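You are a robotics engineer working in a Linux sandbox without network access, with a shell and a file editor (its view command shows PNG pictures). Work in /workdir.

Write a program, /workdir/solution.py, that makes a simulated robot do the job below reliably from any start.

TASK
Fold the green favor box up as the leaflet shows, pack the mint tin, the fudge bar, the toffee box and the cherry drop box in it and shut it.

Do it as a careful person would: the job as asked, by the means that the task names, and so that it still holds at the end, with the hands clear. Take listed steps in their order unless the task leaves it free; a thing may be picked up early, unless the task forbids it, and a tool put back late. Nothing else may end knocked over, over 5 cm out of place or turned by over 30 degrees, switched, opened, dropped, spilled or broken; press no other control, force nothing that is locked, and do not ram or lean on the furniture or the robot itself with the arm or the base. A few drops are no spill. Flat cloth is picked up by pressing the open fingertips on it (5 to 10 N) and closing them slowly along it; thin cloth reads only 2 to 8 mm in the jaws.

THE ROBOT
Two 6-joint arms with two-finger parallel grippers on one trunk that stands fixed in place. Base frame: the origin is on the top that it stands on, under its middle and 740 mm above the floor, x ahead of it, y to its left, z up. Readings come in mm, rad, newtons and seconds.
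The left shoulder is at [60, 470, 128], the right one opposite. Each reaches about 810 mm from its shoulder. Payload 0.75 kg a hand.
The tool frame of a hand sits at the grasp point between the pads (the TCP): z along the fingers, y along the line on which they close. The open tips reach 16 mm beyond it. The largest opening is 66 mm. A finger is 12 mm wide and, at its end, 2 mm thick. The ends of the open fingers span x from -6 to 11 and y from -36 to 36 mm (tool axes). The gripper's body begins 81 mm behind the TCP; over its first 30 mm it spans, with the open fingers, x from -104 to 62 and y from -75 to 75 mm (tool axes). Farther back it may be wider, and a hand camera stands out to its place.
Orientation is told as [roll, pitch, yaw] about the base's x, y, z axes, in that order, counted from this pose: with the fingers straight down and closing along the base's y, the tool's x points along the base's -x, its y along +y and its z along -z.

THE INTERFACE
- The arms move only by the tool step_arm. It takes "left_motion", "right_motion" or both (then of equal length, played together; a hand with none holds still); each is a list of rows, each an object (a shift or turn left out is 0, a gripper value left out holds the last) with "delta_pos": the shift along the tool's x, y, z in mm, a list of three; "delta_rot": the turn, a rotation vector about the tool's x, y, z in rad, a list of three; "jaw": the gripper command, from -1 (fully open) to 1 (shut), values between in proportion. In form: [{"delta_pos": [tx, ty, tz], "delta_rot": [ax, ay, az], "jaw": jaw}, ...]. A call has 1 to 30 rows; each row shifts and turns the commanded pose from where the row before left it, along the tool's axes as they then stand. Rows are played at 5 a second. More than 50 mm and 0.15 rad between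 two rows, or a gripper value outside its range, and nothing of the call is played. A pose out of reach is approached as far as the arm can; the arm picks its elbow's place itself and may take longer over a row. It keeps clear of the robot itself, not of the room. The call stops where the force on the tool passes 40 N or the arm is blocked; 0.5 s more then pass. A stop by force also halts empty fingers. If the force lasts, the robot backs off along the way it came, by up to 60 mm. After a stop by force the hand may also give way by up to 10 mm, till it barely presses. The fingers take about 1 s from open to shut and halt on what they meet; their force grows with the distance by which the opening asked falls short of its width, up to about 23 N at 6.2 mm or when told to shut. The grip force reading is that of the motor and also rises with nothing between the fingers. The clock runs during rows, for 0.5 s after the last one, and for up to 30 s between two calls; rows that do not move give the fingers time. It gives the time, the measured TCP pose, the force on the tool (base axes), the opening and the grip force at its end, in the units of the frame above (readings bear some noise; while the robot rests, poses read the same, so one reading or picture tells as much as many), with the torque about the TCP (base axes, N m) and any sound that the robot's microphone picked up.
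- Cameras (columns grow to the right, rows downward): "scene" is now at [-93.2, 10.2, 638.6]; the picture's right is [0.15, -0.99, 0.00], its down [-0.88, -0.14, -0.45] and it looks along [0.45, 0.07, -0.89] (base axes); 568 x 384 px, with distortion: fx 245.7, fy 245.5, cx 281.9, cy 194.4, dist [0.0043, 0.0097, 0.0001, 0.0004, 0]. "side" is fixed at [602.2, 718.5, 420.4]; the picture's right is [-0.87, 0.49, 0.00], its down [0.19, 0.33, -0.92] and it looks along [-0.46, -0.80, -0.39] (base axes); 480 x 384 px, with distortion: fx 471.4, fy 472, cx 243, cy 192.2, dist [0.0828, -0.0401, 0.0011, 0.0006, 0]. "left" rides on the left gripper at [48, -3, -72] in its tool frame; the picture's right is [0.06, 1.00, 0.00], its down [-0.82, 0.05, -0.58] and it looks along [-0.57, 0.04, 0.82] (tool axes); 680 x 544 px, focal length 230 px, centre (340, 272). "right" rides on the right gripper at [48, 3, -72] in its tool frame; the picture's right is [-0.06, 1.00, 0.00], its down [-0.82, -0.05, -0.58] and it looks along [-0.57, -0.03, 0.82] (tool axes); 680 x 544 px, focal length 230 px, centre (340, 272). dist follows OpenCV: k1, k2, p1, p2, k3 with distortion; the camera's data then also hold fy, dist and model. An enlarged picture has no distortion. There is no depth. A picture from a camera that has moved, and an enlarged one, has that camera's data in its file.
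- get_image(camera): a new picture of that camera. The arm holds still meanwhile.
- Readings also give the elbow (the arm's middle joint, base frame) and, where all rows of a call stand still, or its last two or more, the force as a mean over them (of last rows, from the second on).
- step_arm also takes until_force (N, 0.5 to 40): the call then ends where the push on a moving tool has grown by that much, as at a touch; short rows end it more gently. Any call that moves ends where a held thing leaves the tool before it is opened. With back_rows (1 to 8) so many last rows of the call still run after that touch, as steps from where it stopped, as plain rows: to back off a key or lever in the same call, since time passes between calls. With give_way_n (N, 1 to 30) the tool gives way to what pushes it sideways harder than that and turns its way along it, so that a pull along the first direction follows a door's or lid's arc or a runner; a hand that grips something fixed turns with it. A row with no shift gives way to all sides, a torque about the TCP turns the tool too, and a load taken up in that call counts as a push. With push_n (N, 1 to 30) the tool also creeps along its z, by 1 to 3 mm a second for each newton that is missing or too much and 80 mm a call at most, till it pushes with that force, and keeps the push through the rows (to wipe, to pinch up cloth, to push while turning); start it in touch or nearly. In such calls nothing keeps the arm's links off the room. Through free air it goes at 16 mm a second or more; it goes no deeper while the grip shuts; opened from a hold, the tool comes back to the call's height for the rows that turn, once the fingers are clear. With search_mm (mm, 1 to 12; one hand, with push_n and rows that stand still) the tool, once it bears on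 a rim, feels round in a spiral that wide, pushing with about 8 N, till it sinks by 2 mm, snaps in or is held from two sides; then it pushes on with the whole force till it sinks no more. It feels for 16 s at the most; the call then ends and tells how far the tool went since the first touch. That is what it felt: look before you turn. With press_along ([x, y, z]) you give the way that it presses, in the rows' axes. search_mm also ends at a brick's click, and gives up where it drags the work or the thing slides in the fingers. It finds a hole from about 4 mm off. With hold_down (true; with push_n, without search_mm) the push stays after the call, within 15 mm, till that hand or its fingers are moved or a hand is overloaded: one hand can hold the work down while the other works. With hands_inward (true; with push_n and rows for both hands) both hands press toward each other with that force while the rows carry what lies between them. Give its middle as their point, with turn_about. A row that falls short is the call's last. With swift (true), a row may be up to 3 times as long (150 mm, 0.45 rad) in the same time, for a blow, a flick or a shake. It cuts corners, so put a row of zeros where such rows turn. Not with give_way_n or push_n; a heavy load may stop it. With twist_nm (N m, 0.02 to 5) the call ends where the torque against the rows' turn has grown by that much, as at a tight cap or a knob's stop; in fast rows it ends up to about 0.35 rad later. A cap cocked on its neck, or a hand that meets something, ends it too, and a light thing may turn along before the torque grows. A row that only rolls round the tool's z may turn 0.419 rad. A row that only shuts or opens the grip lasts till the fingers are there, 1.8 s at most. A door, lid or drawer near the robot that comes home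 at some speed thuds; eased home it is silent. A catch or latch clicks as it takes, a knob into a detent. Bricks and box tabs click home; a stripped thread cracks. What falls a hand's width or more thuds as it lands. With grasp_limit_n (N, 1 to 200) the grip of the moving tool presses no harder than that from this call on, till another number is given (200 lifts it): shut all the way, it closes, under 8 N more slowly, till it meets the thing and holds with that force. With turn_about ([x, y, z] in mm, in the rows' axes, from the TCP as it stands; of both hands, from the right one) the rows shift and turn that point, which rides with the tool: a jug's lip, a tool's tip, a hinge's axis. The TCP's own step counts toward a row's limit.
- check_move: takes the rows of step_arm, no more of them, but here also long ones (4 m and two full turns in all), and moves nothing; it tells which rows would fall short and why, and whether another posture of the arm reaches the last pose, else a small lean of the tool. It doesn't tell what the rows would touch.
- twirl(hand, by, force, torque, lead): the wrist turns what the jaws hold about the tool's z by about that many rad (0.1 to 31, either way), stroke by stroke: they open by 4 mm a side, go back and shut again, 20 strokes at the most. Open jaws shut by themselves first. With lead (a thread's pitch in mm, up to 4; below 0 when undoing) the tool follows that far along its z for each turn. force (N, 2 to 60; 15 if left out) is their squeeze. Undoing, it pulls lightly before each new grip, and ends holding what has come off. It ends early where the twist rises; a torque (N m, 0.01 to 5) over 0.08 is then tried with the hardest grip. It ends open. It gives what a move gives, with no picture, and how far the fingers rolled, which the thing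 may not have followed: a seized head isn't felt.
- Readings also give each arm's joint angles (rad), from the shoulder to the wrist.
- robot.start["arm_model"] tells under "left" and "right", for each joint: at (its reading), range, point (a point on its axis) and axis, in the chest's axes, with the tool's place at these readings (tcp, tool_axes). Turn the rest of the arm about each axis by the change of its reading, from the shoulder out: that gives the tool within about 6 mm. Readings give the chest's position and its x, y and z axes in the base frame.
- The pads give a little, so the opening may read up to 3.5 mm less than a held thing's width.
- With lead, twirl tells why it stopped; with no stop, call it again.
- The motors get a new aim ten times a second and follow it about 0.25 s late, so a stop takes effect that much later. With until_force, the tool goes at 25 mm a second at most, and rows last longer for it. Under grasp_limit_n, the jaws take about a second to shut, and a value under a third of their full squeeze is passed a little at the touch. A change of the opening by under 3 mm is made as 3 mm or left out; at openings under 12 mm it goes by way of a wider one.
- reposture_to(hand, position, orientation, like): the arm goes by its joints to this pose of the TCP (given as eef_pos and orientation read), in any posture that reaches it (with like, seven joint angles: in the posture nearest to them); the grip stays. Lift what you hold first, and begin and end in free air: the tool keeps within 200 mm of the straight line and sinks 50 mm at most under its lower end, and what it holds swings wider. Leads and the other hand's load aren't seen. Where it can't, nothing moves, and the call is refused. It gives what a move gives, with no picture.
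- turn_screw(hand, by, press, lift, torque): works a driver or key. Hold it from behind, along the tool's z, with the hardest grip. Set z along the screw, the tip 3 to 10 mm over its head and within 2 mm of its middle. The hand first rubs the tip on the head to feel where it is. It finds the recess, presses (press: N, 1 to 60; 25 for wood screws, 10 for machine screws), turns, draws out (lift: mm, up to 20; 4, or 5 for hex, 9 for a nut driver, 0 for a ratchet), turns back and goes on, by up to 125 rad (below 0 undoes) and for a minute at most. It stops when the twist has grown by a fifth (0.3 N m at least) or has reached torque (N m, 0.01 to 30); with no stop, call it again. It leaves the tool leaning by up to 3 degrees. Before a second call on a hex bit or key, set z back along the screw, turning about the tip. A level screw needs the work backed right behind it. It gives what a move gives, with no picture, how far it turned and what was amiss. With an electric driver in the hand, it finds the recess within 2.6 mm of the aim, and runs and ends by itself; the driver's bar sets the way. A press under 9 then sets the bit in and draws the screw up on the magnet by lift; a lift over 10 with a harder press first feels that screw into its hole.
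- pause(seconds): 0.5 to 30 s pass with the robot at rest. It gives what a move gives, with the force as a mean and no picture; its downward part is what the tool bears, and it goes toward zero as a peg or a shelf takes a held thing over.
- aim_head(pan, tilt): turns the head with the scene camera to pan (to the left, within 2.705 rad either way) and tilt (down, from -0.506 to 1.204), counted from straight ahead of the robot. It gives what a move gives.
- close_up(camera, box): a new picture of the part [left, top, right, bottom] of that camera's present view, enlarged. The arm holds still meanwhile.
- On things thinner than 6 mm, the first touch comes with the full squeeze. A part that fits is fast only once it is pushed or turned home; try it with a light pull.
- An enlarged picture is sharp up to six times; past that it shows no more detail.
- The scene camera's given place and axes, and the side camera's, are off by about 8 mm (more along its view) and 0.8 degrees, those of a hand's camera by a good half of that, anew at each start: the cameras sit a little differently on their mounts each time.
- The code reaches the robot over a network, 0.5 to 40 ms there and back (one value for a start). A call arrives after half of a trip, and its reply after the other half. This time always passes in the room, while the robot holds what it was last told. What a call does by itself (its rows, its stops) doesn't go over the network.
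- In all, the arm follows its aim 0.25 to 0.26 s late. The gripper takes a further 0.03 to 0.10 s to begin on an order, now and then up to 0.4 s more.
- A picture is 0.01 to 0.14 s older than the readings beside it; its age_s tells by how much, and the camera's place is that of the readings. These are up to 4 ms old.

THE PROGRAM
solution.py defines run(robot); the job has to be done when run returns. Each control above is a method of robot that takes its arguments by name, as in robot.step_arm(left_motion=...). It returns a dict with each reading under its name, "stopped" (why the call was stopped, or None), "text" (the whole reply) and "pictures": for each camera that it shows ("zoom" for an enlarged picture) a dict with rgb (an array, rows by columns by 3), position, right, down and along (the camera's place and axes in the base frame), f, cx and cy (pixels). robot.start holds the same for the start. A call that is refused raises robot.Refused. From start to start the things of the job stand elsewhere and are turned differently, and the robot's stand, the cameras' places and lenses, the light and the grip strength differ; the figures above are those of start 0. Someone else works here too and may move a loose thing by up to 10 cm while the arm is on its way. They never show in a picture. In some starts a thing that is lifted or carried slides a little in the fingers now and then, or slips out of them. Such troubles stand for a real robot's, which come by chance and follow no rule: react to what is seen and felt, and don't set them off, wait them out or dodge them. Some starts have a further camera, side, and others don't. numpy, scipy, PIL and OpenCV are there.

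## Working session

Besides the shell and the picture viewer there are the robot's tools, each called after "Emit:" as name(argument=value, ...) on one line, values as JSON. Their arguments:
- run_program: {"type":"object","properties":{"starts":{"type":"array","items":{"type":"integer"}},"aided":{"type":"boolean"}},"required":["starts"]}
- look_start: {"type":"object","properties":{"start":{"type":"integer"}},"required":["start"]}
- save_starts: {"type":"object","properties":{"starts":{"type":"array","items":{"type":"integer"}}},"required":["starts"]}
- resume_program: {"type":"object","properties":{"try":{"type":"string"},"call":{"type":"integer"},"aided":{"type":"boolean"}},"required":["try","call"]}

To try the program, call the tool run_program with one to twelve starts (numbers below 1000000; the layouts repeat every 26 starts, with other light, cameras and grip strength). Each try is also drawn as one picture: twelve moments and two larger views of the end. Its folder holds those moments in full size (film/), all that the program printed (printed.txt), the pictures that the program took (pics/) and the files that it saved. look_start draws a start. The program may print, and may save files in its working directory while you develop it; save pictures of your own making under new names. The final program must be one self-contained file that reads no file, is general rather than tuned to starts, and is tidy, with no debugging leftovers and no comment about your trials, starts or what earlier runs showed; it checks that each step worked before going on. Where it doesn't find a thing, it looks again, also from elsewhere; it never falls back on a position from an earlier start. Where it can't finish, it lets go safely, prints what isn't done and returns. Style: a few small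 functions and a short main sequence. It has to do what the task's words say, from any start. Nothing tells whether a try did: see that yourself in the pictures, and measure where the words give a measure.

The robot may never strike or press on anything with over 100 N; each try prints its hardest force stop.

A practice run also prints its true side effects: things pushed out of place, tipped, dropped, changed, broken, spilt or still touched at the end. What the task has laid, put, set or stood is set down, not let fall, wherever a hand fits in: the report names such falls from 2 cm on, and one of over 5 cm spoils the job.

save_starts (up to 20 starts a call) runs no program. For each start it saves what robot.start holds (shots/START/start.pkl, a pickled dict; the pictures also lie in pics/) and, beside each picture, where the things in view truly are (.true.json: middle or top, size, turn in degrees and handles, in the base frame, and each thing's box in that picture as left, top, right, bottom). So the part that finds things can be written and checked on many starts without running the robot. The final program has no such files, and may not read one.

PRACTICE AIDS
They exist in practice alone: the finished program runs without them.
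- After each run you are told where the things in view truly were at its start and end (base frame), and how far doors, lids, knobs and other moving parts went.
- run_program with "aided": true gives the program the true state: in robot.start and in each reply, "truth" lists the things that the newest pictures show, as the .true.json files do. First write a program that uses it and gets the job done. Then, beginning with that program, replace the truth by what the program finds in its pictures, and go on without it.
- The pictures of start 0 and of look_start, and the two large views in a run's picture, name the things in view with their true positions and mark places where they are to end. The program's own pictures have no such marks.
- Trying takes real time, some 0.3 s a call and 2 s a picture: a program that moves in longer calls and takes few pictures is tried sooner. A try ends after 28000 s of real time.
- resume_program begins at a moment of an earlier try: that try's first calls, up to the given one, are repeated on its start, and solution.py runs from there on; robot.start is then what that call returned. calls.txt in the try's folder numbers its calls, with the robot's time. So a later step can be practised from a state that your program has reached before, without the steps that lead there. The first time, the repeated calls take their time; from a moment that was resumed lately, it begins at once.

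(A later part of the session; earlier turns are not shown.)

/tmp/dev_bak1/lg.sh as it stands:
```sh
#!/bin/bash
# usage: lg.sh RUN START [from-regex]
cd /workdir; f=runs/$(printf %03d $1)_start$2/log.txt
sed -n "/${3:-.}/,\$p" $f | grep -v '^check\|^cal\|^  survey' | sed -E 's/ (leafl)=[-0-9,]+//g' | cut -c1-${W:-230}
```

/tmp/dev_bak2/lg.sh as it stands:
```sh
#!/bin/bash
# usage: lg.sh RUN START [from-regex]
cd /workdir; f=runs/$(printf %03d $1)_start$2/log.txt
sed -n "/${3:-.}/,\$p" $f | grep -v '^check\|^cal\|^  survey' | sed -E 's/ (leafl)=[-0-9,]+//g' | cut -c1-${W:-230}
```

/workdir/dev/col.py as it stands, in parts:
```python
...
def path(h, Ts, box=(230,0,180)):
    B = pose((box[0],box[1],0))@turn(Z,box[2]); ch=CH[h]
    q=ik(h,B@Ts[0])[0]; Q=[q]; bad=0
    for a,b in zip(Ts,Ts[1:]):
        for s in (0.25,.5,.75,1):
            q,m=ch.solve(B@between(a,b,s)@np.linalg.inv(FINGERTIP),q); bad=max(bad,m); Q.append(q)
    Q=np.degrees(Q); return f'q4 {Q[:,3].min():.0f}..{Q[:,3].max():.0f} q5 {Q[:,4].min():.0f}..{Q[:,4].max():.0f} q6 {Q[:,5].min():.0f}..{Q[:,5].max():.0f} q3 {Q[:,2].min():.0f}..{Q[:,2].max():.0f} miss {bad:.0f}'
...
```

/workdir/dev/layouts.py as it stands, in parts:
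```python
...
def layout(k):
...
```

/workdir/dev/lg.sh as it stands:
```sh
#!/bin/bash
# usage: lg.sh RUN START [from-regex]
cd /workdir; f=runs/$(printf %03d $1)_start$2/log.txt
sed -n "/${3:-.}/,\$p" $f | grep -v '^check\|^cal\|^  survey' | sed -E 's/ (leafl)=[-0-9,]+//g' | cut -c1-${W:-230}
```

```bash
cd /workdir; cat dev/p6_pack.py
```

```text
# ---------------------------------------------------------------- packing

GRIP_HEIGHT, CARRY_HEIGHT, HALF_TURN = 6.0, 32.0, np.array([0, 0, 180])
# Where each sweet is let down in the box, in the order of packing. The first two are then pushed to the back wall.
SLOT = {'fudge bar': (-8, 39.5), 'cherry drop box': (-7, -41.5), 'mint tin': (8, 37), 'toffee box': (8, -39)}


def over(place, height):
    """The upright grasp across a sweet that lies at x, y with its length along a bearing."""
    return grasp((*place[:2], height), place[2], 0)


def offset(place, other):
    """The least shift and turn from one place of a sweet to another."""
    x, y, bearing = np.subtract(place, other)
    return np.array([x, y, (bearing + 90) % 180 - 90])


def table_views(rig):
    """Views of the table on either side of the box: from the head, then from the hands."""
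    for arm in rig.arms:
        yield rig.scene_view([(x, arm.side * y, 0) for x in (-40, rig.edge) for y in (40, 580)])
    for bearing in (135, 30, 240):
        rig.swing({arm: grasp((230, 290 * arm.side, 150), bearing * arm.side, 5) for arm in rig.arms})
        yield from map(rig.hand_view, rig.arms)


def in_box(rig, place):
    return (np.abs(apply(np.linalg.inv(rig.belief.box()), (*place, 0))[:2]) < (FLOOR_X, FLOOR_Y)).all()


def on_table(rig, place):
    return -50 < place[0] < rig.edge and abs(place[1]) < 650 and not in_box(rig, place)


def survey(rig, names):
    """Finds sweets on the table."""
    best = {name: (0, None) for name in names}
    for view in table_views(rig):
        for name in names:
            found = find_sweet(view, name, 0, partial(on_table, rig))
            best[name] = max(best[name], found, key=lambda found: found[0])
        if min(score for score, _ in best.values()) > 0.75:
            break
    for name, (score, place) in best.items():
        versus(rig, 'survey', name, score, place)
        if score < 0.5:
            raise Failed(f'the {name} is not in sight')
        rig.sweets[name] = place


def card_at(way):
    return np.vstack([apply(pose((x, y, 0)) @ turn(Z, yaw), EDGE_POINT[::3]) for x, y, yaw in way])


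def swept(rig):
    """Points of the table that the card and the folding hands will pass over."""
    square, turned = (rig.edge - OVERHANG, 0, 0), (rig.edge - OVERHANG - 4, 0, -180)
    way = [*np.linspace(rig.belief['box'][[0, 1, 5]], square, 6), *half_turn(square, turned), *np.linspace(turned, HOME, 4)]
    hands = [(HOME[0] + x, side * y, 0) for x in (-37, 13) for side in (1, -1) for y in range(200, 360, 25)]
    return np.vstack([card_at(way), hands])


def room(name, place, points):
    """The distance between a sweet's outline and the nearest of the points."""
    local = apply(np.linalg.inv(over(place, 0)), points)[:, :2]
    return np.linalg.norm(np.maximum(np.abs(local) - np.array(SWEETS[name][:2]) / 2, 0), axis=1).min()


def free_spot(rig, arm, name, bearing, points):
    """The nearest place in easy reach where a sweet has room."""
    rings = [(*(place[:2] + polar((0, 0), 45, angle)), 0) for other, place in rig.sweets.items() if other != name
             for angle in range(0, 360, 30)]
    points = np.vstack([points, *rings])
    spots = [np.array([x, arm.side * y, bearing]) for x in range(15, int(rig.edge) - 44, 10) for y in range(160, 560, 10)
             if np.hypot(*((x, arm.side * y) - arm.chain.points[0][:2])) > 205]
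    return min(spots, key=lambda spot: np.hypot(*(spot - rig.sweets[name])[:2]) - 100 * min(room(name, spot, points), 25))


def draw_out(rig, arm, name):
    """Slides a sweet away from the arm's base under the fingertips: there the hand cannot stand across it."""
    place = rig.sweets[name]
    away = unit(place[:2] - arm.chain.points[0][:2])
    for lean in (5, 15, 25, 35, 45):
        touch = grasp((*(place[:2] + 3 * away), SWEET_HEIGHT + lean / 11), np.degrees(np.arctan2(*away[::-1])), lean, 180)
        if rig.clear(arm, [raised(pose((*(-5 * away), 0)) @ touch, z) for z in (70, 50, 30, 15, -4)]):
            break
    else:
        raise Failed(f'the {name} lies out of reach')
    card = np.vstack([apply(T, EDGE_POINT[EDGE_PANEL == k]) for k, T in enumerate(rig.belief.panels())])
    spot = free_spot(rig, arm, name, place[2], card)
    rig.swing({arm: raised(touch, 60)}, gap={arm: 18})
    rig.move({arm: [raised(touch, 35)]})
    score, seen = find_sweet(rig.hand_view(arm), name); versus(rig, 'draw', name, score, seen)
    if score < 0.6 or np.hypot(*(seen - place)[:2]) < 12:
        touch = pose((*(seen - place)[:2], 0)) @ touch if score > 0.7 else touch
        press(rig, {arm: touch}, 3, clear=20); state(rig, f'pressed {lean}')
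        rig.move({arm: [pose((*(spot - place)[:2], 0)) @ touch]}, speed=50, push={arm: arm.push}); state(rig, 'drawn')
    lift_off(rig, arm)
    stand_by(rig, arm)


def wrist_roll(arm, place):
    try:
        return arm.posture_for(over(place, GRIP_HEIGHT))[5]
    except Failed:
        return 10


def grasp_for(rig, arm, place, then):
    """The grasp on a sweet that turns the wrist least on the way to its next place, if the arm can make one."""
    inward = arm.chain.points[0][:2] - place[:2]
    for option in sorted((place, place + HALF_TURN), key=lambda p: abs(wrist_roll(arm, p) - wrist_roll(arm, then))):
        nearer = option + (*(12 * unit(inward)), 0)
        if np.linalg.norm(inward) > 178 and wrist_roll(arm, nearer) < 10 \
                and rig.clear(arm, [over(nearer, z) for z in (80, 60, 40, 25, 12, 0)]):
            return option


def check_hold(arm, name):
    if not -5 < arm.gap - SWEETS[name][1] < 2:
        raise Failed(f'the {name} is not in the hand')


def take(rig, arm, name, then):
    """Grips a sweet and lifts it a little."""
    place = grasp_for(rig, arm, rig.sweets[name], then)
    if place is None:
        draw_out(rig, arm, name)
        raise Failed(f'the {name} lay too near the arm')
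    rig.swing({arm: over(place, 80)}, gap={arm: OPEN})
    for height in (45, 25):
        rig.move({arm: [over(place, height)]}, speed=80)
        score, seen = find_sweet(rig.hand_view(arm), name); versus(rig, f'hover{height}', name, score, seen)
        if score < 0.6 or np.abs(offset(seen, place)).max() > 12:
            raise Failed(f'the {name} is not where it was')
        place = place + offset(seen, place)
    rig.move({arm: [over(place, 24)]}, speed=60)
    rig.settle(arm, within=1.2)
    rig.move({arm: [over(place, GRIP_HEIGHT)]}, speed=25)
    rig.settle(arm, within=1.5)
    rig.grip({arm: 0}); state(rig, 'gripped')
    check_hold(arm, name)
    arm.taken_from = place
    rig.move({arm: [over(place, CARRY_HEIGHT)]}, speed=60)


def set_down(rig, arm, name, spot, level):
    """Lets a held sweet down at a spot, allowing for how it sits in the fingers."""
    check_hold(arm, name)
    tip = arm.tip()[:3]
    score, seen = find_sweet(rig.hand_view(arm), name, tip[2, 3] - GRIP_HEIGHT,
                             lambda place: np.hypot(*(place - tip[:2, 3])) < 35); versus(rig, 'in hand', name, score, seen)
    along = np.clip((seen[:2] - tip[:2, 3]) @ tip[:2, 0], -15, 15) if score > 0.7 else 0
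    down = over(spot, level + GRIP_HEIGHT) @ pose((-along, 0, 0)); log('along', round(along, 1))
    rig.move({arm: [raised(down, 20)]}, speed=80)
    rig.settle(arm)
    rig.move({arm: [down]}, speed=40); state(rig, 'down')
    arm.taken_from = None
    rig.grip({arm: SWEETS[name][1] + 4})
    rig.move({arm: [raised(down, 25)]}, speed=80)


def in_the_way(rig):
    points = swept(rig)
    return [name for name, place in rig.sweets.items() if room(name, place, points) < 12]


def clear_table(rig):
    """Moves the sweets that lie where the box will be folded."""
    if not rig.sweets:
        survey(rig, SWEETS)
    for name in in_the_way(rig):
        arm = rig.nearer(rig.sweets[name])
        spot = free_spot(rig, arm, name, -90 * arm.side, swept(rig)); log('spot', name, spot)
        spot = min(spot, spot + HALF_TURN, key=lambda option: abs(wrist_roll(arm, option)))
        take(rig, arm, name, spot)
        rig.swing({arm: over(spot, CARRY_HEIGHT)})
        set_down(rig, arm, name, spot, 0)
        rig.sweets[name] = spot
        retreat(rig)


def table_is_clear(rig):
    survey(rig, SWEETS)
    return not in_the_way(rig)


def shove(rig, arm, name):
    """Pushes a sweet in the box against the back wall with the shut fingers."""
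    (x, y), width = SLOT[name], SWEETS[name][1]
    ahead, home = (rig.belief.box() @ over((a, y, 90 * arm.facing), 9) for a in (x + width / 2 + 14, width - 50))
    rig.move({arm: [raised(arm.goal, 1), raised(ahead, 25)]}, gap={arm: 0}, speed=40)
    rig.move({arm: [ahead, home]}, speed=50); state(rig, 'shoved')
    rig.move({arm: [raised(between(home, ahead, 0.2), 10)]})


def find_in_box(rig, name):
    """A sweet's place in the box frame, if it lies in the box."""
    box = rig.belief.box()
    view = rig.scene_view(apply(box, [(x, y, z) for x in (-90, 90) for y in (-140, 140) for z in (0, WALL)]))
    score, place = find_sweet(view, name, CARD, partial(in_box, rig)); log('  in box', name, round(score, 2))
    if score > 0.5:
        return np.r_[apply(np.linalg.inv(box), (*place[:2], 0))[:2], place[2] - rig.belief['box'][5]]


def arrange(rig, name, place):
    """Slides a sweet that lies amiss in the box to its place, under the fingertips."""
    box, (x, y) = rig.belief.box(), SLOT[name]
    arm = rig.nearer(apply(box, (x, y, 0)))
    touch, goal = (box @ over((*at[:2], bearing), CARD + SWEET_HEIGHT - 1) for at, bearing in (
        (place, 90 * arm.facing + place[2] % 180 - 90), ((x if x > 0 else -33, y), 90 * arm.facing)))
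    rig.swing({arm: raised(touch, 70)}, gap={arm: 18})
    press(rig, {arm: touch}, 3, clear=20); state(rig, 'on it')
    rig.move({arm: [goal]}, speed=40, push={arm: arm.push}); state(rig, 'arranged')
    lift_off(rig, arm, height=70)


def pack(rig, name):
    if rig.amiss is not None:
        return arrange(rig, name, rig.amiss)
    survey(rig, [name])
    arm, box, (x, y) = rig.nearer(rig.sweets[name]), rig.belief.box(), SLOT[name]
    door, spot = (np.r_[apply(box, (x, b, 0))[:2], rig.belief['box'][5] + 90 * arm.facing] for b in (170 * arm.facing, y))
    take(rig, arm, name, spot)
    rig.swing({arm: over(door, CARRY_HEIGHT)})
    check_hold(arm, name)
    rig.move({arm: [over(door, 72), over(spot, 72)]})
    set_down(rig, arm, name, spot, CARD + (4 if x > 0 else 0))
    if x < 0:
        shove(rig, arm, name)


def is_packed(rig, name):
    """Whether a sweet lies in its row, clear of where the tuck and the wings go."""
    look(rig, {'lid': rig.belief['lid'][0]}, spread=4)
    rig.amiss = place = find_in_box(rig, name); log('   at', place)
    if place is None:
        return False
    _, y, _ = np.abs(sweet_corners(name, place)).max(0)
    if place[0] < (22 if SLOT[name][0] > 0 else -25) and y < 83 and abs(place[1] - SLOT[name][1]) < 15:
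        rig.amiss = None
        del rig.sweets[name]
    return rig.amiss is None
```

```bash
cd /workdir; cat dev/p7_lid.py dev/p8_run.py dev/dbg.py dev/stages.py dev/off.py
```

```text
# ---------------------------------------------------------------- shutting

def on_panel(rig, name, angles, T):
    """A pose told on the flat blank, as it rides on a panel when the box is folded to these angles."""
    box = rig.belief.box()
    return box @ panel_poses({**rig.belief.angles(), **angles})[name] @ np.linalg.inv(box) @ T


def by_flap(rig, arm, flap, lid, fold):
    """The pinch on the tuck or a wing."""
    grip = arm.at((-234, 48, CARD / 2), 116, 90, 90) if flap == 'tuck' else arm.at((-168, 100, CARD / 2), 130, 90, -90)
    return on_panel(rig, flap, {'lid': lid, flap: fold}, grip)


def over_crease(rig, arm, flap, lid, slant, gap):
    """The pose with one fingertip on the lid and the other beyond a flap's crease."""
    if flap == 'tuck':
        grip = arm.at((-183.4, 0, 0), 180, 90 + slant, -90, gap) @ turn(Y, -20)
    else:
        grip = arm.at((-183, 54, 0), 90, 90 + slant, 90, gap) @ turn(Y, -10)
    return on_panel(rig, 'lid', {'lid': lid}, grip)


def span(fold):
    """The slant and the gap with which fingers over a crease hold its flap at an angle."""
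    chord = polar((28, CARD / 2), 30, fold, CARD / 2)
    return np.degrees(np.arctan2(*chord)), np.hypot(*chord)


def take_flap(rig, arm, flap, lid):
    grip = by_flap(rig, arm, flap, lid, rig.belief[flap][0])
    rig.swing({arm: backed(grip, 85)}, gap={arm: 50})
    rig.move({arm: [grip]}, speed=80)
    rig.settle(arm, within=1.5)
    pinch(rig, arm); full(rig, 'took')


def crease(rig, arm, flap, lid):
    """Bends a flap just past square. It springs half way back, and so will bear on its wall in the box."""
    if rig.belief[flap] < 40:
        rig.move({arm: [by_flap(rig, arm, flap, lid, fold) for fold in np.linspace(rig.belief[flap][0], 112, 9)[1:]]}, speed=60); full(rig, flap)
        rig.move({arm: [by_flap(rig, arm, flap, lid, fold) for fold in (95, 78, 60)]}, speed=60)
        expect(rig, 3, {flap: 55})


def reach_over(rig, arm, flap, lid):
    slant, gap = span(55)
    T = over_crease(rig, arm, flap, lid - 3, slant, gap + 8)
    rig.swing({arm: backed(T, 70)}, gap={arm: gap + 8})
    rig.move({arm: [T]}, speed=80)
    rig.settle(arm, within=1.2); full(rig, 'over')


def hold_in(rig, flaps, lid, *folds, push=-Z):
    for slant, gap in map(span, folds):
        rig.move({arm: [over_crease(rig, arm, flap, lid, slant, gap)] for arm, flap in flaps.items()},
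                 speed=25, gap={arm: gap - 1.5 for arm in flaps}, push={arm: push for arm in flaps}); full(rig, f'in {gap:.0f}')


def bend_flaps(rig):
    """Creases the tuck and the wings, and brings the lid forward by the wings."""
    left, right = rig.arms
    lid = rig.belief['lid'][0]
    take_flap(rig, right, own(right, 'wing'), lid)
    if rig.belief['tuck'] < 40:
        take_flap(rig, left, 'tuck', lid)
        crease(rig, left, 'tuck', lid)
        let_go(rig, left, gap=24); full(rig, 'let go')
    take_flap(rig, left, own(left, 'wing'), lid)
    for arm in rig.arms:
        crease(rig, arm, own(arm, 'wing'), lid)
    rig.move({arm: [by_flap(rig, arm, own(arm, 'wing'), angle, 60) for angle in np.linspace(lid, 20, 6)[1:]]
              for arm in rig.arms}, speed=60, push={arm: -2 * Z for arm in rig.arms}); full(rig, 'forward')
    expect(rig, 3, {'lid': 18})


def lead_wings_in(rig):
    """Holds the wings in and lowers the lid till they are between the side walls."""
    wings = {arm: own(arm, 'wing') for arm in rig.arms}
    for arm in rig.arms[::-1]:
        let_go(rig, arm, gap=24); full(rig, 'let go')
        stand_by(rig, arm)
        reach_over(rig, arm, wings[arm], 18)
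        hold_in(rig, {arm: wings[arm]}, 18, 68)
    hold_in(rig, wings, 18, 85, 100)
    rig.move({arm: [over_crease(rig, arm, flap, lid, *span(100)) for lid in (27, 36, 45, 55)] for arm, flap in wings.items()},
             speed=40, push={arm: -3 * Z for arm in wings}); state(rig, 'wings'); ckpt(rig, 'wings')
    expect(rig, 3, {'lid': 52, 'wing+': 90, 'wing-': 90})


def leave_wing(rig, arm):
    if not arm.is_aside:
        hold_in(rig, {arm: own(arm, 'wing')}, 53, 80)
        rig.move({arm: [backed(arm.goal, 70)]}); full(rig, 'let go')


def lead_tuck_in(rig):
    """Holds the tuck in and lowers the lid home, with the other hand as a stop behind the box."""
    left, right = rig.arms
    forward, lid = rig.belief.box()[:3, 0], rig.belief['lid'][0]
    leave_wing(rig, left)
    reach_over(rig, left, 'tuck', lid)
    hold_in(rig, {left: 'tuck'}, lid, 55)
    leave_wing(rig, right)
    stop = right.at((-62, 5, 42), 155, 24, -155)
    behind = pose(-12 * forward) @ stop
    rig.swing({right: backed(behind, 60)}, gap={right: 50})
    rig.move({right: [behind]}, speed=80)
    rig.move({right: [stop]}, speed=25); state(rig, 'stop')
    hold_in(rig, {left: 'tuck'}, 52, 72, 88, 100, 110, 120, push=-0.7 * forward - 2 * Z)
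    slant, gap = span(120)
    rig.move({left: [over_crease(rig, left, 'tuck', lid, slant, gap) for lid in (63, 71)]}, speed=40,
             push={left: -0.7 * forward - 3 * Z}); state(rig, 'in')
    rig.move({left: [over_crease(rig, left, 'tuck', *step, gap) for step in ((72, 55), (74, 78), (82, 98), (91, 102))],
              right: [stop, stop, behind, behind]}, speed=40, push={left: -4 * Z}); full(rig, 'shut')
    lift_off(rig, left, right); state(rig, 'off')
    stand_by(rig, right)


def press_lid(rig):
    arm = rig.left
    spot = arm.at((35, 0, WALL + CARD), 90, 10)
    rig.swing({arm: raised(spot, 60)}, gap={arm: 24})
    press(rig, {arm: spot}, 4); state(rig, 'press')
    rig.wait(1)
    lift_off(rig, arm); state(rig, 'off')


def shut_lid(rig):
    """Takes the lid on from wherever it stands."""
    if rig.belief['lid'] < 40:
        bend_flaps(rig)
        lead_wings_in(rig)
    if rig.belief['lid'] < 72:
        lead_tuck_in(rig)
    press_lid(rig)


def is_shut(rig):
    """Looks from above, then from the side: only there does a lid that is ajar show."""
    def flaps(lid, tuck, wings):
        return {'lid': lid, 'tuck': tuck, 'wing+': wings, 'wing-': wings}

    lowered = flaps(90, 88, 88), flaps(64, 55, 88), flaps(50, 55, 55)
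    if look(rig, *lowered, flaps(0, 55, 55), flaps(-40, 55, 55), flaps(-40, 0, 0))['lid'] > 40:
        rig.swing({rig.left: rig.left.at((0, 165, 75), 90, 60)}, gap={rig.left: OPEN})
        look(rig, *lowered, spread=6, arm=rig.left)
        stand_by(rig, rig.left)
    return rig.belief['lid'] > 84 and min(rig.belief['wing+'], rig.belief['wing-']) > 70


# ---------------------------------------------------------------- the job

def free_hands(rig):
    """Lets go of whatever the hands are at. A sweet that is still in a hand is put back first."""
    for arm in rig.arms:
        place, arm.taken_from = arm.taken_from, None
        with suppress(Failed):
            if place is not None:
                rig.grip({arm: 0})
                if arm.gap > 10:
                    rise(rig, arm, 72)
                    rig.swing({arm: over(place, 72)})
                    rig.move({arm: [over(place, GRIP_HEIGHT)]}, speed=60)
            if not arm.is_aside:
                let_go(rig, arm, gap=min(arm.gap + 20, OPEN))


def carry_out(rig, act, is_done, tries):
    for _ in range(tries):
        try:
            act(rig)
        except Failed as trouble:
            print('Trouble:', trouble); log('TROUBLE', trouble); state(rig, 'trouble')
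            free_hands(rig)
        retreat(rig)
        if is_done(rig):
            return
        log('NOT DONE')
    raise Failed(f'no success in {tries} tries')


STEPS = [
    ('find the box', calibrate, is_calibrated, 2),
    ('make room on the table', clear_table, table_is_clear, 10),
    ('lay the box to the edge', square_up, is_square, 3),
    ('fold the front wall', raise_front, front_stands, 3),
    ('turn the box round', turn_round, is_turned, 3),
    ('fold the back wall', raise_back, back_stands, 3),
    ('fold the ears', fold_ears, ears_are_in, 3),
    ('fold the side walls', fold_sides, sides_stand, 3),
    ('lock the tabs', lock_sides, tabs_have_clicked, 3),
    *((f'pack the {name}', partial(pack, name=name), partial(is_packed, name=name), 7) for name in SLOT),
    ('shut the lid', shut_lid, is_shut, 4),
]


def run(robot):
    rig = Rig(robot)
    for k, (_, act, is_done, tries) in enumerate(STEPS):
        try:
            carry_out(rig, act, is_done, tries)
        except (Failed, robot.Refused) as trouble:
            with suppress(Failed, robot.Refused):
                free_hands(rig)
                retreat(rig)
            print(f'Stopped: {trouble}. Not done:', '; '.join(step[0] for step in STEPS[k:]))
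            return
    print('The box is folded, packed and shut.')


# ---- development only
import pickle, sys, time, os
np.set_printoptions(precision=1, suppress=True, linewidth=220)
LOG = open('log.txt', 'w') if __name__ != '__main__' else sys.stdout
def log(*a):
    print(*a, file=LOG); LOG.flush()
def overlay(view, name=None):
    im = view.picture.rgb[..., ::-1].copy()
    which, locate, normal = view.outline()
    for u, v in locate(): im[int(v + .5), int(u + .5)] = (0, 0, 255)
    if name: cv2.imwrite(name, im)
    return im
def true_box(truth):
    M={'left front ear':(79.1,-113.4),'right front ear':(79.1,113.4),'left outer wall':(0,-120.1),'right outer wall':(0,120.1),'left wall top':(0,-149.8),'right wall top':(0,149.8),'left inner wall':(0,-179.1),'right inner wall':(0,179.1),'left back ear':(-79.1,-113.4),'right back ear':(-79.1,113.4),'':(0,0)}
    A=[];B=[]
    for t in truth:
        n=t['name'][len('green favor box '):]
        if t['name'].startswith('green') and n in M: A.append(complex(*M[n]));B.append(complex(*t['centre'][:2]))
    A=np.array(A);B=np.array(B); r=((B-B.mean())*np.conj(A-A.mean())).sum(); r/=abs(r); o=B.mean()-r*A.mean()
    return np.array([o.real,o.imag,np.degrees(np.angle(r))])
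TN = {'front wall':'front','back wall':'back','lid':'lid'}
for w_, m_ in (('left','-'),('right','+')):
    TN.update({w_+' front ear':'front ear'+m_, w_+' back ear':'back ear'+m_, w_+' outer wall':'outer'+m_, w_+' wall top':'top'+m_, w_+' inner wall':'inner'+m_, w_+' lid wing':'wing'+m_})
def truth_line(reply):
    out = []
    for t in reply.get('truth') or []:
        n = t['name'][len('green favor box '):]
        if t['name'] == 'green favor box': out.insert(0, f"box{t['centre']}y{t['yaw']-90:.0f}t{t['tilt']}")
        elif 'now' in t and abs(t['now']) > 0.5: out.append(f"{TN.get(n, n)}={t['now']:.0f}")
    return ' '.join(out)
class Counted:
    def __init__(self, robot, n=0):
        self.r, self.n, self.start, self.last, self.moved = robot, n, robot.start, robot.start, robot.start
        self.Refused = robot.Refused
    def __getattr__(self, k):
        def f(**a):
            self.n += 1; self.last = getattr(self.r, k)(**a)
            if 'left_force' in self.last: self.moved = self.last
            if 'sound' in self.last['text'] or 'click' in self.last['text']: log('  SOUND', [l for l in self.last['text'].split('\n') if 'sound' in l or 'click' in l])
            if k == 'step_arm' and 'short' in self.last['text']: log('  SHORT', [l[:200] for l in self.last['text'].split('\n') if 'short' in l])
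            return self.last
        return f
def ckpt(rig, name):
    robot = rig.robot; rig.robot = None
    d = dict(n=robot.n, rig={k: v for k, v in rig.__dict__.items() if k not in ('belief', 'arms', 'left', 'right', 'scene')}, scene=rig.scene.__dict__,
             x=rig.belief.x, P=rig.belief.P, start=rig.first, arms=[{k: v for k, v in a.__dict__.items() if k not in ('belief', 'chain')} for a in rig.arms])
    pickle.dump(d, open(f'ck_{name}.pkl', 'wb')); rig.robot = robot; log('CKPT', name, 'call', robot.n, 't', robot.moved['time_s'])
def fresh(robot):
    rig = Rig(Counted(robot)); rig.first = robot.start; return rig
def restore(robot, path):
    d = pickle.load(open(path, 'rb'))
    class F: start = d['start']
    rig = Rig(F); rig.__dict__.update(d['rig']); rig.robot = Counted(robot, d['n']); rig.belief.x, rig.belief.P = d['x'], d['P']; rig.scene.__dict__ = d['scene']
    for a, s in zip(rig.arms, d['arms']): s.pop('goal', 0); a.__dict__.update(s)
    return rig
SNAPS = []; SNAP = False
LAST = {}
def state(rig, tag=''):
    B = np.linalg.inv(rig.belief.box()); I = lambda v: ','.join(str(int(round(x))) for x in v)
    arms = [f"{a.hand[0].upper()} {I((B @ a.tip())[:3, 3])} e{I(B[:3,:3] @ (a.tip() - a.goal)[:3, 3])} F{I(rig.robot.moved[a.hand + '_force'])} g{a.gap:.0f}" for a in rig.arms if a.tip()[2, 3] < 160]
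    now = truth_now(rig.robot.last); new = {k: v for k, v in now.items() if np.abs(np.subtract(LAST.get(k, 0), v)).max() > 1.4}; LAST.update(new)
    log(f'{tag:8s}', *arms, '|', *[f'{k}={I(np.atleast_1d(v))}' for k, v in new.items()])
def truth_now(reply):
    out = {}
    for t in reply.get('truth') or []:
        n = t['name'][len('green favor box '):]
        if t['name'] == 'green favor box': out['box'] = (*t['centre'], t['yaw'] - 90, t['tilt'])
        elif 'now' in t: out[TN.get(n, n)] = t['now']
        elif not t['name'].startswith('green') and 'yaw' in t: out[t['name'][:5]] = (*t['centre'], t['yaw'])
    return out
def snap(rig, tag='', at=(0, 0, 30), size=330, cams=('side', 'scene')):
    if not SNAP: return state(rig, tag)
    P = apply(rig.belief.box(), at); ims = []
    for cam in cams:
        if cam in HANDS:
            im = rig.robot.get_image(camera=cam)['pictures'][cam]['rgb']
        else:
            pic = rig.first['pictures'][cam]; H, W = pic['rgb'].shape[:2]; d = P - pic['position']; z = d @ pic['along']
            c = np.array([pic['cx'] + pic['f'] * (d @ pic['right']) / z, pic['cy'] + pic['f'] * (d @ pic['down']) / z]); w = min(W, size * pic['f'] / z); h = w * H / W
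            x = float(np.clip(c[0] - w / 2, 0, W - w)); y = float(np.clip(c[1] - h / 2, 0, H - h))
            im = rig.robot.close_up(camera=cam, box=[x, y, x + w, y + h])['pictures']['zoom']['rgb']
        im = cv2.resize((255 * (im[..., ::-1] / 255.) ** .75).astype(np.uint8), (400, 300), interpolation=cv2.INTER_AREA)
        cv2.putText(im, tag, (4, 16), 0, .55, (0, 0, 255), 2); SNAPS.append(im)
    n = 4 if len(SNAPS) > 3 else len(SNAPS); L = SNAPS + [0 * SNAPS[0]] * (-len(SNAPS) % n)
    cv2.imwrite('snaps.png', np.vstack([np.hstack(L[i:i + n]) for i in range(0, len(L), n)]))
    state(rig, tag)
def run(robot):
    import traceback
    try: experiment(robot)
    except Exception: log(traceback.format_exc()[-900:])
TRACE = []
_play = Rig.play
def play(self, rows, gap=None, **o):
    _play(self, rows, gap, **o)
    for arm in rows:
        TRACE.append(dict(hand=arm.hand, q=arm.q.copy(), aim=arm.aim.copy(), sent=arm.chain.solve(arm.command, arm.aim)[0], heading=arm.heading.copy(), push=arm.push.copy(), t=self.reply['time_s'], F=self.reply[arm.hand + '_force'], tip=arm.tip(), n=len(rows[arm])))
    if len(TRACE) % 20 < 2: pickle.dump(TRACE, open('trace.pkl', 'wb'))
Rig.play = play
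FULL = False
def full(rig, tag):
    if not FULL and not tag.startswith('##'): return state(rig, tag)
    t = rig.robot.get_image(camera='side')['truth'] if 'side' in rig.first['pictures'] else []
    rig.robot.get_image(camera='scene'); rig.robot.last = {'truth': t + rig.robot.last['truth']}; state(rig, tag)
import itertools
from scipy.spatial import ConvexHull
def cube(x,y,z): return np.array(list(itertools.product(x,y,z)),float)
def hand_parts(gap):
    P = {}
    for s,n in ((1,'f+'),(-1,'f-')):
        g = gap/2
        P[n] = np.vstack([cube((-5.5,5.5),(g,g+2.5),(0,)), cube((-22,17.5),(g,g+24.5),(-50,))])*(1,s,1)
        P[n+'u'] = np.vstack([cube((-22,17.5),(g+2,g+24.5),(-50,)), cube((-27,24),(g+3,g+27),(-68,)), cube((-24,18),(g,g+27),(-95,))])*(1,s,1)
    P['rail'] = cube((-24,20),(-75,75),(-95,-119)); P['motor'] = cube((-30,30),(-38,38),(-119,-216))
    P['d405'] = np.vstack([cube((-107,-60),(-23,23),(-100,-145)), cube((-20,),(-23,23),(-115,-150))]); P['cam'] = cube((26,60),(-19,19),(-76,-110))
    return {n: (ConvexHull(p).equations, np.vstack([p, (p[:, None] + p[None]).reshape(-1, 3) / 2])) for n, p in P.items()}
PPTS = []
for k_ in range(len(NAMES)):
    r_, c_ = np.nonzero(PANEL_MAP[::6, ::6] == k_); PPTS.append(np.vstack([np.c_[c_*6-280, r_*6-240, 0*r_+1.5], EDGE_POINT[EDGE_PANEL == k_]]))
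def clearance(rig, ways, gaps, lim=15):
    pts = [apply(T, p) for T, p in zip(rig.belief.panels(), PPTS)]; own = np.concatenate([[k]*len(p) for k, p in enumerate(pts)]); pts = np.vstack(pts); worst = {}
    M = {a: hand_parts(max(a.gap, gaps.get(a, 0))) for a in rig.arms}
    n = len(next(iter(ways.values())))
    for i in range(n):
        Ts = {a: a.tip(ways[a][i] if a in ways else a.aim) for a in rig.arms}
        for a in ways:
            b = rig.arms[a is rig.left]; I = np.linalg.inv(Ts[a]); loc = apply(I, pts); oth = apply(I @ Ts[b], np.vstack([v for _, v in M[b].values()]))
            for name, (eq, v) in M[a].items():
                d = (loc @ eq[:, :3].T + eq[:, 3]).max(1); w = apply(Ts[a], v)
                for what, dd in ((NAMES[own[d.argmin()]], d.min() - 1.5), ('table', w[:, 2].min() - 12), ('hand', (oth @ eq[:, :3].T + eq[:, 3]).max(1).min() - 10),
                                 ('pole', (np.hypot(w[:, 0] - 30 + 0.2 * w[:, 2], w[:, 1]) - np.where(w[:, 2] < 25, 45, 20)).min() - 10)):
                    key = (a.hand[0], what)
                    if dd < worst.get(key, (lim,))[0]: worst[key] = (round(dd), name, f'{i}/{n}')
    if worst: log('  CLOSE', worst)
_swing = Rig.swing
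def swing(self, goals, gap=None):
    def spy(self_, plans, g=None, **o):
        Rig.play = play
        clearance(self, {a: [q for q, _ in p] for a, p in plans.items()}, gap or {}); play(self_, plans, g, **o)
    Rig.play = spy
    try: _swing(self, goals, gap)
    finally: Rig.play = play
Rig.swing = swing

def versus(rig, tag, name, score, place):
    t = [t for t in rig.robot.last.get('truth') or [] if t['name'] == name]
    e = '' if not t or place is None else np.r_[place[:2] - t[0]['centre'][:2], (place[2] - t[0]['yaw'] + 90) % 180 - 90]
    log(' ', tag, name[:5], round(score, 2), place, 'err', e)
def tabs(rig, tag=''):
    n = truth_now(rig.robot.last); out = []
    for m in '+-':
        if all(k + m in n for k in ('outer', 'top', 'inner')):
            o, t, i = (n[k + m] for k in ('outer', 'top', 'inner')); a = np.radians(np.cumsum([o, t, i])); L = np.array([53, 7, 53])
            out.append(f"{m} {o:.1f} {t:.1f} {i:.1f} y{93.2 + L @ np.cos(a):.1f} z{1.5 + L @ np.sin(a):.1f}")
    log(f'   tab {tag:8s}', *out, 'clicks', rig.clicks, 'gaps', [round(a.gap, 1) for a in rig.arms])

TAGS = 'cal clear square front turned back ears sides locked fudge cherry mint toffee done'.split()
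def go(rig, first='cal', last='done'):
    for tag, (_, act, is_done, tries) in list(zip(TAGS, STEPS))[TAGS.index(first):TAGS.index(last) + 1]:
        carry_out(rig, act, is_done, tries); state(rig, '## ' + tag); ckpt(rig, tag)
    log('   ALL', {k[:9]: int(round(v)) for k, v in LAST.items() if np.ndim(v) == 0 and abs(v) > 2})
# offline: restore a checkpoint and load pictures of a run
import pickle, sys, json, numpy as np, glob, os
src=''.join(open(f).read() for f in sorted(glob.glob('/workdir/dev/p[0-9]_*.py'))+['/workdir/dev/dbg.py'])
os.chdir('/workdir/tmp')
__name__='__main__'
exec(src)
def pic(run, name):
    d=json.load(open(f'/workdir/runs/{run}/pics/{name}.json')); d['rgb']=cv2.imread(f'/workdir/runs/{run}/pics/{name}.png')[...,::-1].copy(); return d
def load(run, ck):
    class R:
        start=None; Refused=Exception
    return restore(R, f'/workdir/runs/{run}/ck_{ck}.pkl')
def show(rig): print(rig.belief['box'], {k: round(v) for k, v in rig.belief.angles().items() if abs(v) > 1})
def sheet(ims, w=420, n=3):
    ims=[cv2.resize((255*(im/255.)**.7).astype(np.uint8),(w,int(w*im.shape[0]/im.shape[1])),interpolation=cv2.INTER_AREA) for im in ims]; h=max(i.shape[0] for i in ims)
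    ims=[np.pad(i,((0,h-i.shape[0]),(0,0),(0,0))) for i in ims]; n=min(n,len(ims)); ims+= [0*ims[0]]*(-len(ims)%n)
    cv2.imwrite('/workdir/tmp/v.png', np.vstack([np.hstack(ims[i:i+n]) for i in range(0,len(ims),n)]))
def big(view):
    im = view.picture.rgb[..., ::-1].copy()
    for u, v in view.outline()[1](): cv2.circle(im,(int(u+.5),int(v+.5)),1,(0,0,255),-1)
    return im
exec(sys.stdin.read())
```

```bash
cd /workdir; W=200 dev/lg.sh 059 11 'cal 5 right' | head -50; echo; W=200 dev/lg.sh 059 17 'cal 5 right' | head -60; ls runs/059_start11/pics | head -40; ls runs/059_start17/pics | head -60
```

```text
000_left.json
000_left.png
000_right.json
000_right.png
000_scene.json
000_scene.png
000_side.json
000_side.png
002_scene.json
002_scene.png
004_scene.json
004_scene.png
005_left.json
005_left.png
006_right.json
006_right.png
008_left.json
008_left.png
009_right.json
009_right.png
012_left.json
012_left.png
013_right.json
013_right.png
016_left.json
016_left.png
017_right.json
017_right.png
019_left.json
019_left.png
020_right.json
020_right.png
023_left.json
023_left.png
024_right.json
024_right.png
025_zoom.json
025_zoom.png
026_scene.json
026_scene.png
000_left.json
000_left.png
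000_right.json
000_right.png
000_scene.json
000_scene.png
000_side.json
000_side.png
002_scene.json
002_scene.png
004_scene.json
004_scene.png
005_left.json
005_left.png
006_right.json
006_right.png
008_left.json
008_left.png
009_right.json
009_right.png
012_left.json
012_left.png
013_right.json
013_right.png
016_left.json
016_left.png
017_right.json
017_right.png
019_left.json
019_left.png
020_right.json
020_right.png
023_left.json
023_left.png
024_right.json
024_right.png
025_zoom.json
025_zoom.png
026_scene.json
026_scene.png
028_zoom.json
028_zoom.png
029_zoom.json
029_zoom.png
031_left.json
031_left.png
032_right.json
032_right.png
035_left.json
035_left.png
036_right.json
036_right.png
040_right.json
040_right.png
043_right.json
043_right.png
054_right.json
054_right.png
070_left.json
070_left.pngdev/lg.sh: line 3: printf: 059: invalid octal number
sed: can't read runs/005_start11/log.txt: No such file or directory
dev/lg.sh: line 3: printf: 059: invalid octal number
sed: can't read runs/005_start17/log.txt: No such file or directory
```

```bash
cd /workdir; cat dev/layouts.py; python3 dev/layouts.py; cat dev/lg.sh dev/sum.sh dev/dry.py
```

```text
import json, numpy as np, pickle
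def layout(k):
    th={}
    for c in ('scene','left','right','side'):
        try:
            for t in json.load(open(f'/workdir/shots/{k}/pics/000_{c}.true.json'))['things']: th[t['name']]=t
        except FileNotFoundError: pass
    b=th['green favor box']
    return (*b['centre'][:2], b['yaw']-90), {n:np.array([*th[n]['centre'][:2],th[n]['yaw']]) for n in ('mint tin','fudge bar','toffee box','cherry drop box')}
#!/bin/bash
# usage: lg.sh RUN START [from-regex]
cd /workdir; f=runs/$(printf %03d $1)_start$2/log.txt
sed -n "/${3:-.}/,\$p" $f | grep -v '^check\|^cal\|^  survey' | sed -E 's/ (leafl)=[-0-9,]+//g' | cut -c1-${W:-230}
#!/bin/bash
# usage: sum.sh RUN [pattern]
cd /workdir; for d in runs/$(printf %03d $1)_start*; do echo "== $d"; grep -E "${2:-TROUBLE|NOT DONE|BAD|ALL|Error|Failed|^clicks|SHORT}" $d/log.txt | cut -c1-${W:-260}; done
# dry run: a fake robot that follows commands exactly; checks reach, joint limits and the clearance of swings
import pickle, sys, numpy as np, glob
src=''.join(open(f).read() for f in sorted(glob.glob('/workdir/dev/p[0-9]_*.py'))+['/workdir/dev/dbg.py'])
import os; os.chdir('/workdir/tmp')
__name__='__main__'
exec(src)
class Fake:
    class Refused(Exception): pass
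    def __init__(s, start): s.start=start; s.rig=None; s.t=0
    def rep(s, dt=0):
        s.t+=dt; r={'stopped':None,'text':'','time_s':s.t}
        for a in s.rig.arms:
            T=a.chain.forward(a.aim); r[a.hand+'_eef_pos']=T[:3,3]; r[a.hand+'_orientation']=Rotation.from_matrix(T[:3,:3]@np.diag([-1.,1,-1])).as_euler('xyz')
            r[a.hand+'_joint angles']=np.insert(a.aim,2,0); r[a.hand+'_finger_gap']=GAP[a.hand]; r[a.hand+'_force']=[0,0,0]
        return r
    def step_arm(s, **k):
        for h in HANDS:
            for r in k.get(h+'_motion',[]):
                if 'jaw' in r: GAP[h]=max(2,(1-r['jaw'])*33)
                if np.linalg.norm(r.get('delta_pos',0))>50 or np.linalg.norm(r.get('delta_rot',0))>0.15: print('ROW TOO LONG',h,r)
        return s.rep(0.5+0.2*len([v for kk,v in k.items() if 'motion' in kk][0]))
    def pause(s, seconds): return s.rep(seconds)
    def check_move(s, **k): return {'text':'ok'}
GAP={'left':66,'right':66}
def look(*a,**k): return 1
def snap(rig, tag='', *a, **k): state(rig,tag)
full=snap
VERBOSE=True
def state(rig, tag=''):
    if VERBOSE: print(f'{tag:10s} t{rig.reply["time_s"]:.0f}', *[f"{a.hand[0]} q{np.round(np.degrees(a.aim)).astype(int)}" for a in rig.arms])
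def ckpt(*a): pass
TRAY = {'front':90,'back':90}
for m_ in '+-': TRAY.update({'front ear'+m_:90,'back ear'+m_:90,'outer'+m_:89.5,'top'+m_:81,'inner'+m_:98})
def dry(box, angles={}, start=24):
    f=Fake(pickle.load(open(f'/workdir/shots/{start}/start.pkl','rb'))); rig=fresh(f); f.rig=rig
    rig.belief.x[rig.belief.index['box']]=box[0],box[1],0,0,0,box[2]; expect(rig,1,angles); return rig
exec(sys.stdin.read())
```

```bash
cd /workdir; for s in 11 17; do grep -v '^cal\|^check' runs/059_start$s/log.txt | cut -c1-170 | head -32; echo; done; python3 - <<E
import sys; sys.path.insert(0,'dev')
from layouts import *
for k in range(26):
    b,s=layout(k); print(k,np.round(b).astype(int),*[f"{n[:2]}{np.round(v).astype(int)}" for n,v in s.items()])
E
```

```text
scene [262.  -19.6  -0.    0.    0.  -24. ] edge 398
## cal   | box=264,-20,2,-24,0 mint =285,-310,9,-92 fudge=313,-438,9,-135 toffe=54,249,9,-58 cherr=202,362,9,-98
CKPT cal call 24 t 28.4
  survey fudge 0.94 [ 312.4 -438.    45.1] err [-0.6  0.   0.1]
  survey cherr 0.97 [201.3 359.7  81.7] err [-0.7 -2.3 -0.3]
  survey mint  0.86 [ 284.4 -308.4   94.4] err [-0.6  1.6  6.4]
  survey toffe 0.97 [ 53.4 247.9 122. ] err [-0.6 -1.1 -0. ]
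spot cherry drop box [265 410 -90]
  draw cherr 0.96 [200.6 362.4  81.6] err [-1.4  0.4 -0.4]
pressed 5 L -209,323,17 e0,0,0 F1,1,16 g18 |
drawn    L -179,314,18 e0,-1,0 F-6,6,8 g18 | cherr=226,341,8,-98
TROUBLE the cherry drop box lay too near the arm
trouble  |
  survey fudge 0.95 [ 312.4 -438.2   44.5] err [-0.6 -0.2 -0.5]
  survey cherr 0.97 [225.1 338.9  81.8] err [-0.9 -2.1 -0.2]
  survey mint  0.86 [ 284.4 -308.4   94.3] err [-0.6  1.6  6.3]
  survey toffe 0.97 [ 53.3 247.9 122. ] err [-0.7 -1.1  0. ]
NOT DONE
spot cherry drop box [295 340 -90]
  hover45 cherr 0.98 [224.3 340.5  81.7] err [-1.7 -0.5 -0.3]
  hover25 cherr 0.98 [224.5 340.8  81.7] err [-1.5 -0.2 -0.3]
gripped  L -181,314,6 e0,0,0 F-1,2,0 g35 |
  in hand cherr 0.85 [290.3 340.6  83.2] err [-5.7 -0.4 -6.8]
along -0.1
down     L -116,340,6 e0,-2,0 F0,-1,5 g35 | cherr=296,339,9,-90
spot toffee box [ 25 260 -90]
  hover45 toffe 0.98 [ 51.7 248.5 122.4] err [-2.3 -0.5  0.4]
  hover25 toffe 0.98 [ 51.6 248.6 122.2] err [-2.4 -0.4  0.2]
gripped  L -301,159,5 e0,-1,-1 F0,0,0 g41 |
  in hand toffe 0.82 [ 23.4 262.2  87.3] err [-4.6 -0.8 -2.7]
along -0.6
down     L -332,159,5 e-2,0,-1 F-1,-1,4 g41 | toffe=26,261,9,-90

scene [269.1  -3.7   0.    0.    0.  -29.7] edge 394
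## cal   | box=273,-3,2,-29,0 mint =213,-304,9,-89 fudge=79,-283,9,-53 toffe=243,235,9,-169 cherr=35,307,9,-125
CKPT cal call 24 t 28.7
  survey fudge 0.87 [  72.5 -280.9  129.2] err [-6.5  2.1  2.2]
  survey cherr 0.98 [ 33.7 306.1  54.5] err [-1.3 -0.9 -0.5]
  survey mint  0.97 [ 209.5 -303.1   90.1] err [-3.5  0.9 -0.9]
  survey toffe 0.96 [239.4 233.6  10.6] err [-3.6 -1.4 -0.4]
spot mint tin [ 295 -300   90]
  hover45 mint  0.94 [ 208.8 -302.2   90.4] err [-4.2  1.8 -0.6]
  hover25 mint  0.93 [ 208.9 -302.    90.7] err [-4.1  2.  -0.3]
gripped  L -177,236,150 e3,0,0 F-2,2,-1 g66 R 96,-288,7 e1,1,1 F0,2,0 g39 | mint =215,-303,9,-89
  in hand mint  0.93 [ 294.2 -300.2   90. ] err [-4.8  0.8  0. ]
along 0.0
down     L -177,236,150 e3,0,0 F0,0,0 g66 R 168,-245,6 e-1,-1,0 F0,-1,6 g39 | mint =299,-301,9,-89
spot toffee box [295 340 -90]
  hover45 toffe 0.98 [239.4 233.9  10.9] err [-3.6 -1.1 -0.1]
  hover25 toffe 0.98 [239.5 234.   10.9] err [-3.5 -1.  -0.1]
gripped  L -144,192,5 e-1,0,-1 F-2,2,7 g41 |
  in hand toffe 0.75 [293.6 339.8  89.4] err [-2.4 -2.2 -0.6]
along -0.0
down     L -149,311,5 e-1,-1,-1 F0,0,5 g41 | toffe=296,342,9,-90
  survey fudge 0.71 [  84.8 -313.4   79.9] err [  5.8 -30.4 -47.1]
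  survey cherr 0.97 [ 33.6 306.   54.5] err [-1.4 -1.  -0.5]
  survey mint  0.91 [ 297.6 -301.6   89.7] err [-1.4 -0.6 -1.3]
  survey toffe 0.97 [293.5 340.4  89.6] err [-2.5 -1.6 -0.4]
## clear L -178,235,150 e1,-1,0 F1,1,0 g46 R 108,-267,148 e0,1,-2 F0,-2,-2 g44 |
CKPT clear call 97 t 112.9
look [95.8] 0.76 [269.2  -3.8 -29.7] {}
look [94.9] 0.76 [299.1   0.3 -10.1] {}
look [97.7] 0.72 [308.9   0.   -2.5] {}
look [97.7] 0.75 [309.4  -0.6  -1.7] {}
## square | box=313,-1,2,-1,0

0 [226  27   9] mi[ 181 -317 -153] fu[ 175 -209  -44] to[221 351 131] ch[ 89 242 -93]
1 [223 -13 -11] mi[ 277 -246   25] fu[ 107 -317  -98] to[136 320 153] ch[287 281 132]
2 [178   5 -23] mi[ 254 -357   57] fu[  26 -249  147] to[162 310  91] ch[307 250  17]
3 [242 -32  10] mi[ 195 -305 -110] fu[ 254 -413    9] to[164 260  -3] ch[268 266 169]
4 [177  -7 -17] mi[ 242 -267   24] fu[  23 -182 -178] to[217 301  11] ch[103 346  11]
5 [274  98  25] mi[ 182 -308   54] fu[ 301 -346 -158] to[295 372  -5] ch[ 77 316  61]
6 [222 -74 -16] mi[ 228 -429   20] fu[  77 -267 -157] to[188 369 -25] ch[167 226 -78]
7 [ 220 -121   -5] mi[  80 -299    0] fu[ 235 -371  -94] to[225 150  79] ch[113 320  68]
8 [201   6  31] mi[  87 -304  114] fu[ 207 -342 -148] to[ 214  378 -158] ch[  81  330 -154]
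9 [269  13  31] mi[ 239 -232   65] fu[  90 -223  -95] to[221 365   8] ch[  71  149 -143]
10 [243 -31 -32] mi[ 171 -289 -143] fu[ 345 -277  113] to[321 225  58] ch[ 86 277  73]
11 [264 -20 -24] mi[ 285 -310  -92] fu[ 313 -438 -135] to[ 54 249 -58] ch[202 362 -98]
12 [173  -8  -3] mi[ 201 -425  142] fu[ 297 -240  105] to[ 62 280  73] ch[ 237  323 -154]
13 [226 -41 -34] mi[ 203 -439  -61] fu[ 126 -285  114] to[ 197  299 -112] ch[ 301  239 -131]
14 [171 -24  18] mi[ 301 -195   86] fu[ 280 -336  -74] to[115 266 100] ch[ -1 216 -46]
15 [195  -5  -9] mi[ 272 -214  153] fu[ 155 -314    8] to[312 154 130] ch[274 250 166]
16 [208 -30   0] mi[ 233 -315  -48] fu[ 142 -334 -105] to[ 117  328 -106] ch[  78  213 -122]
17 [273  -3 -29] mi[ 213 -304  -89] fu[  79 -283  -53] to[ 243  235 -169] ch[  35  307 -125]
18 [190  52  29] mi[ 116 -332 -158] fu[  81 -240   50] to[259 279 176] ch[133 328 146]
19 [246  55   7] mi[ 312 -305   10] fu[ 221 -240 -165] to[316 339  43] ch[ 86 256 -15]
20 [162  11  -9] mi[ 122 -286  -12] fu[ 245 -244 -134] to[  2 231 -23] ch[ 134  340 -162]
21 [171 -18  28] mi[ 160 -354  -51] fu[  67 -242    9] to[ 97 300 151] ch[275 328 121]
22 [155  23 -11] mi[ 296 -265   15] fu[ 122 -277   32] to[193 320  40] ch[ 71 288  70]
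23 [212  28 -29] mi[  13 -240  -44] fu[ 330 -249  132] to[280 373 145] ch[ 172  252 -110]
24 [223 -11   3] mi[  26 -306  116] fu[ 167 -274  -66] to[ 62 231  -8] ch[ 72 339 111]
25 [241 -69  25] mi[ 166 -320 -142] fu[ 268 -503  -46] to[283 327  91] ch[113 264 177]
```

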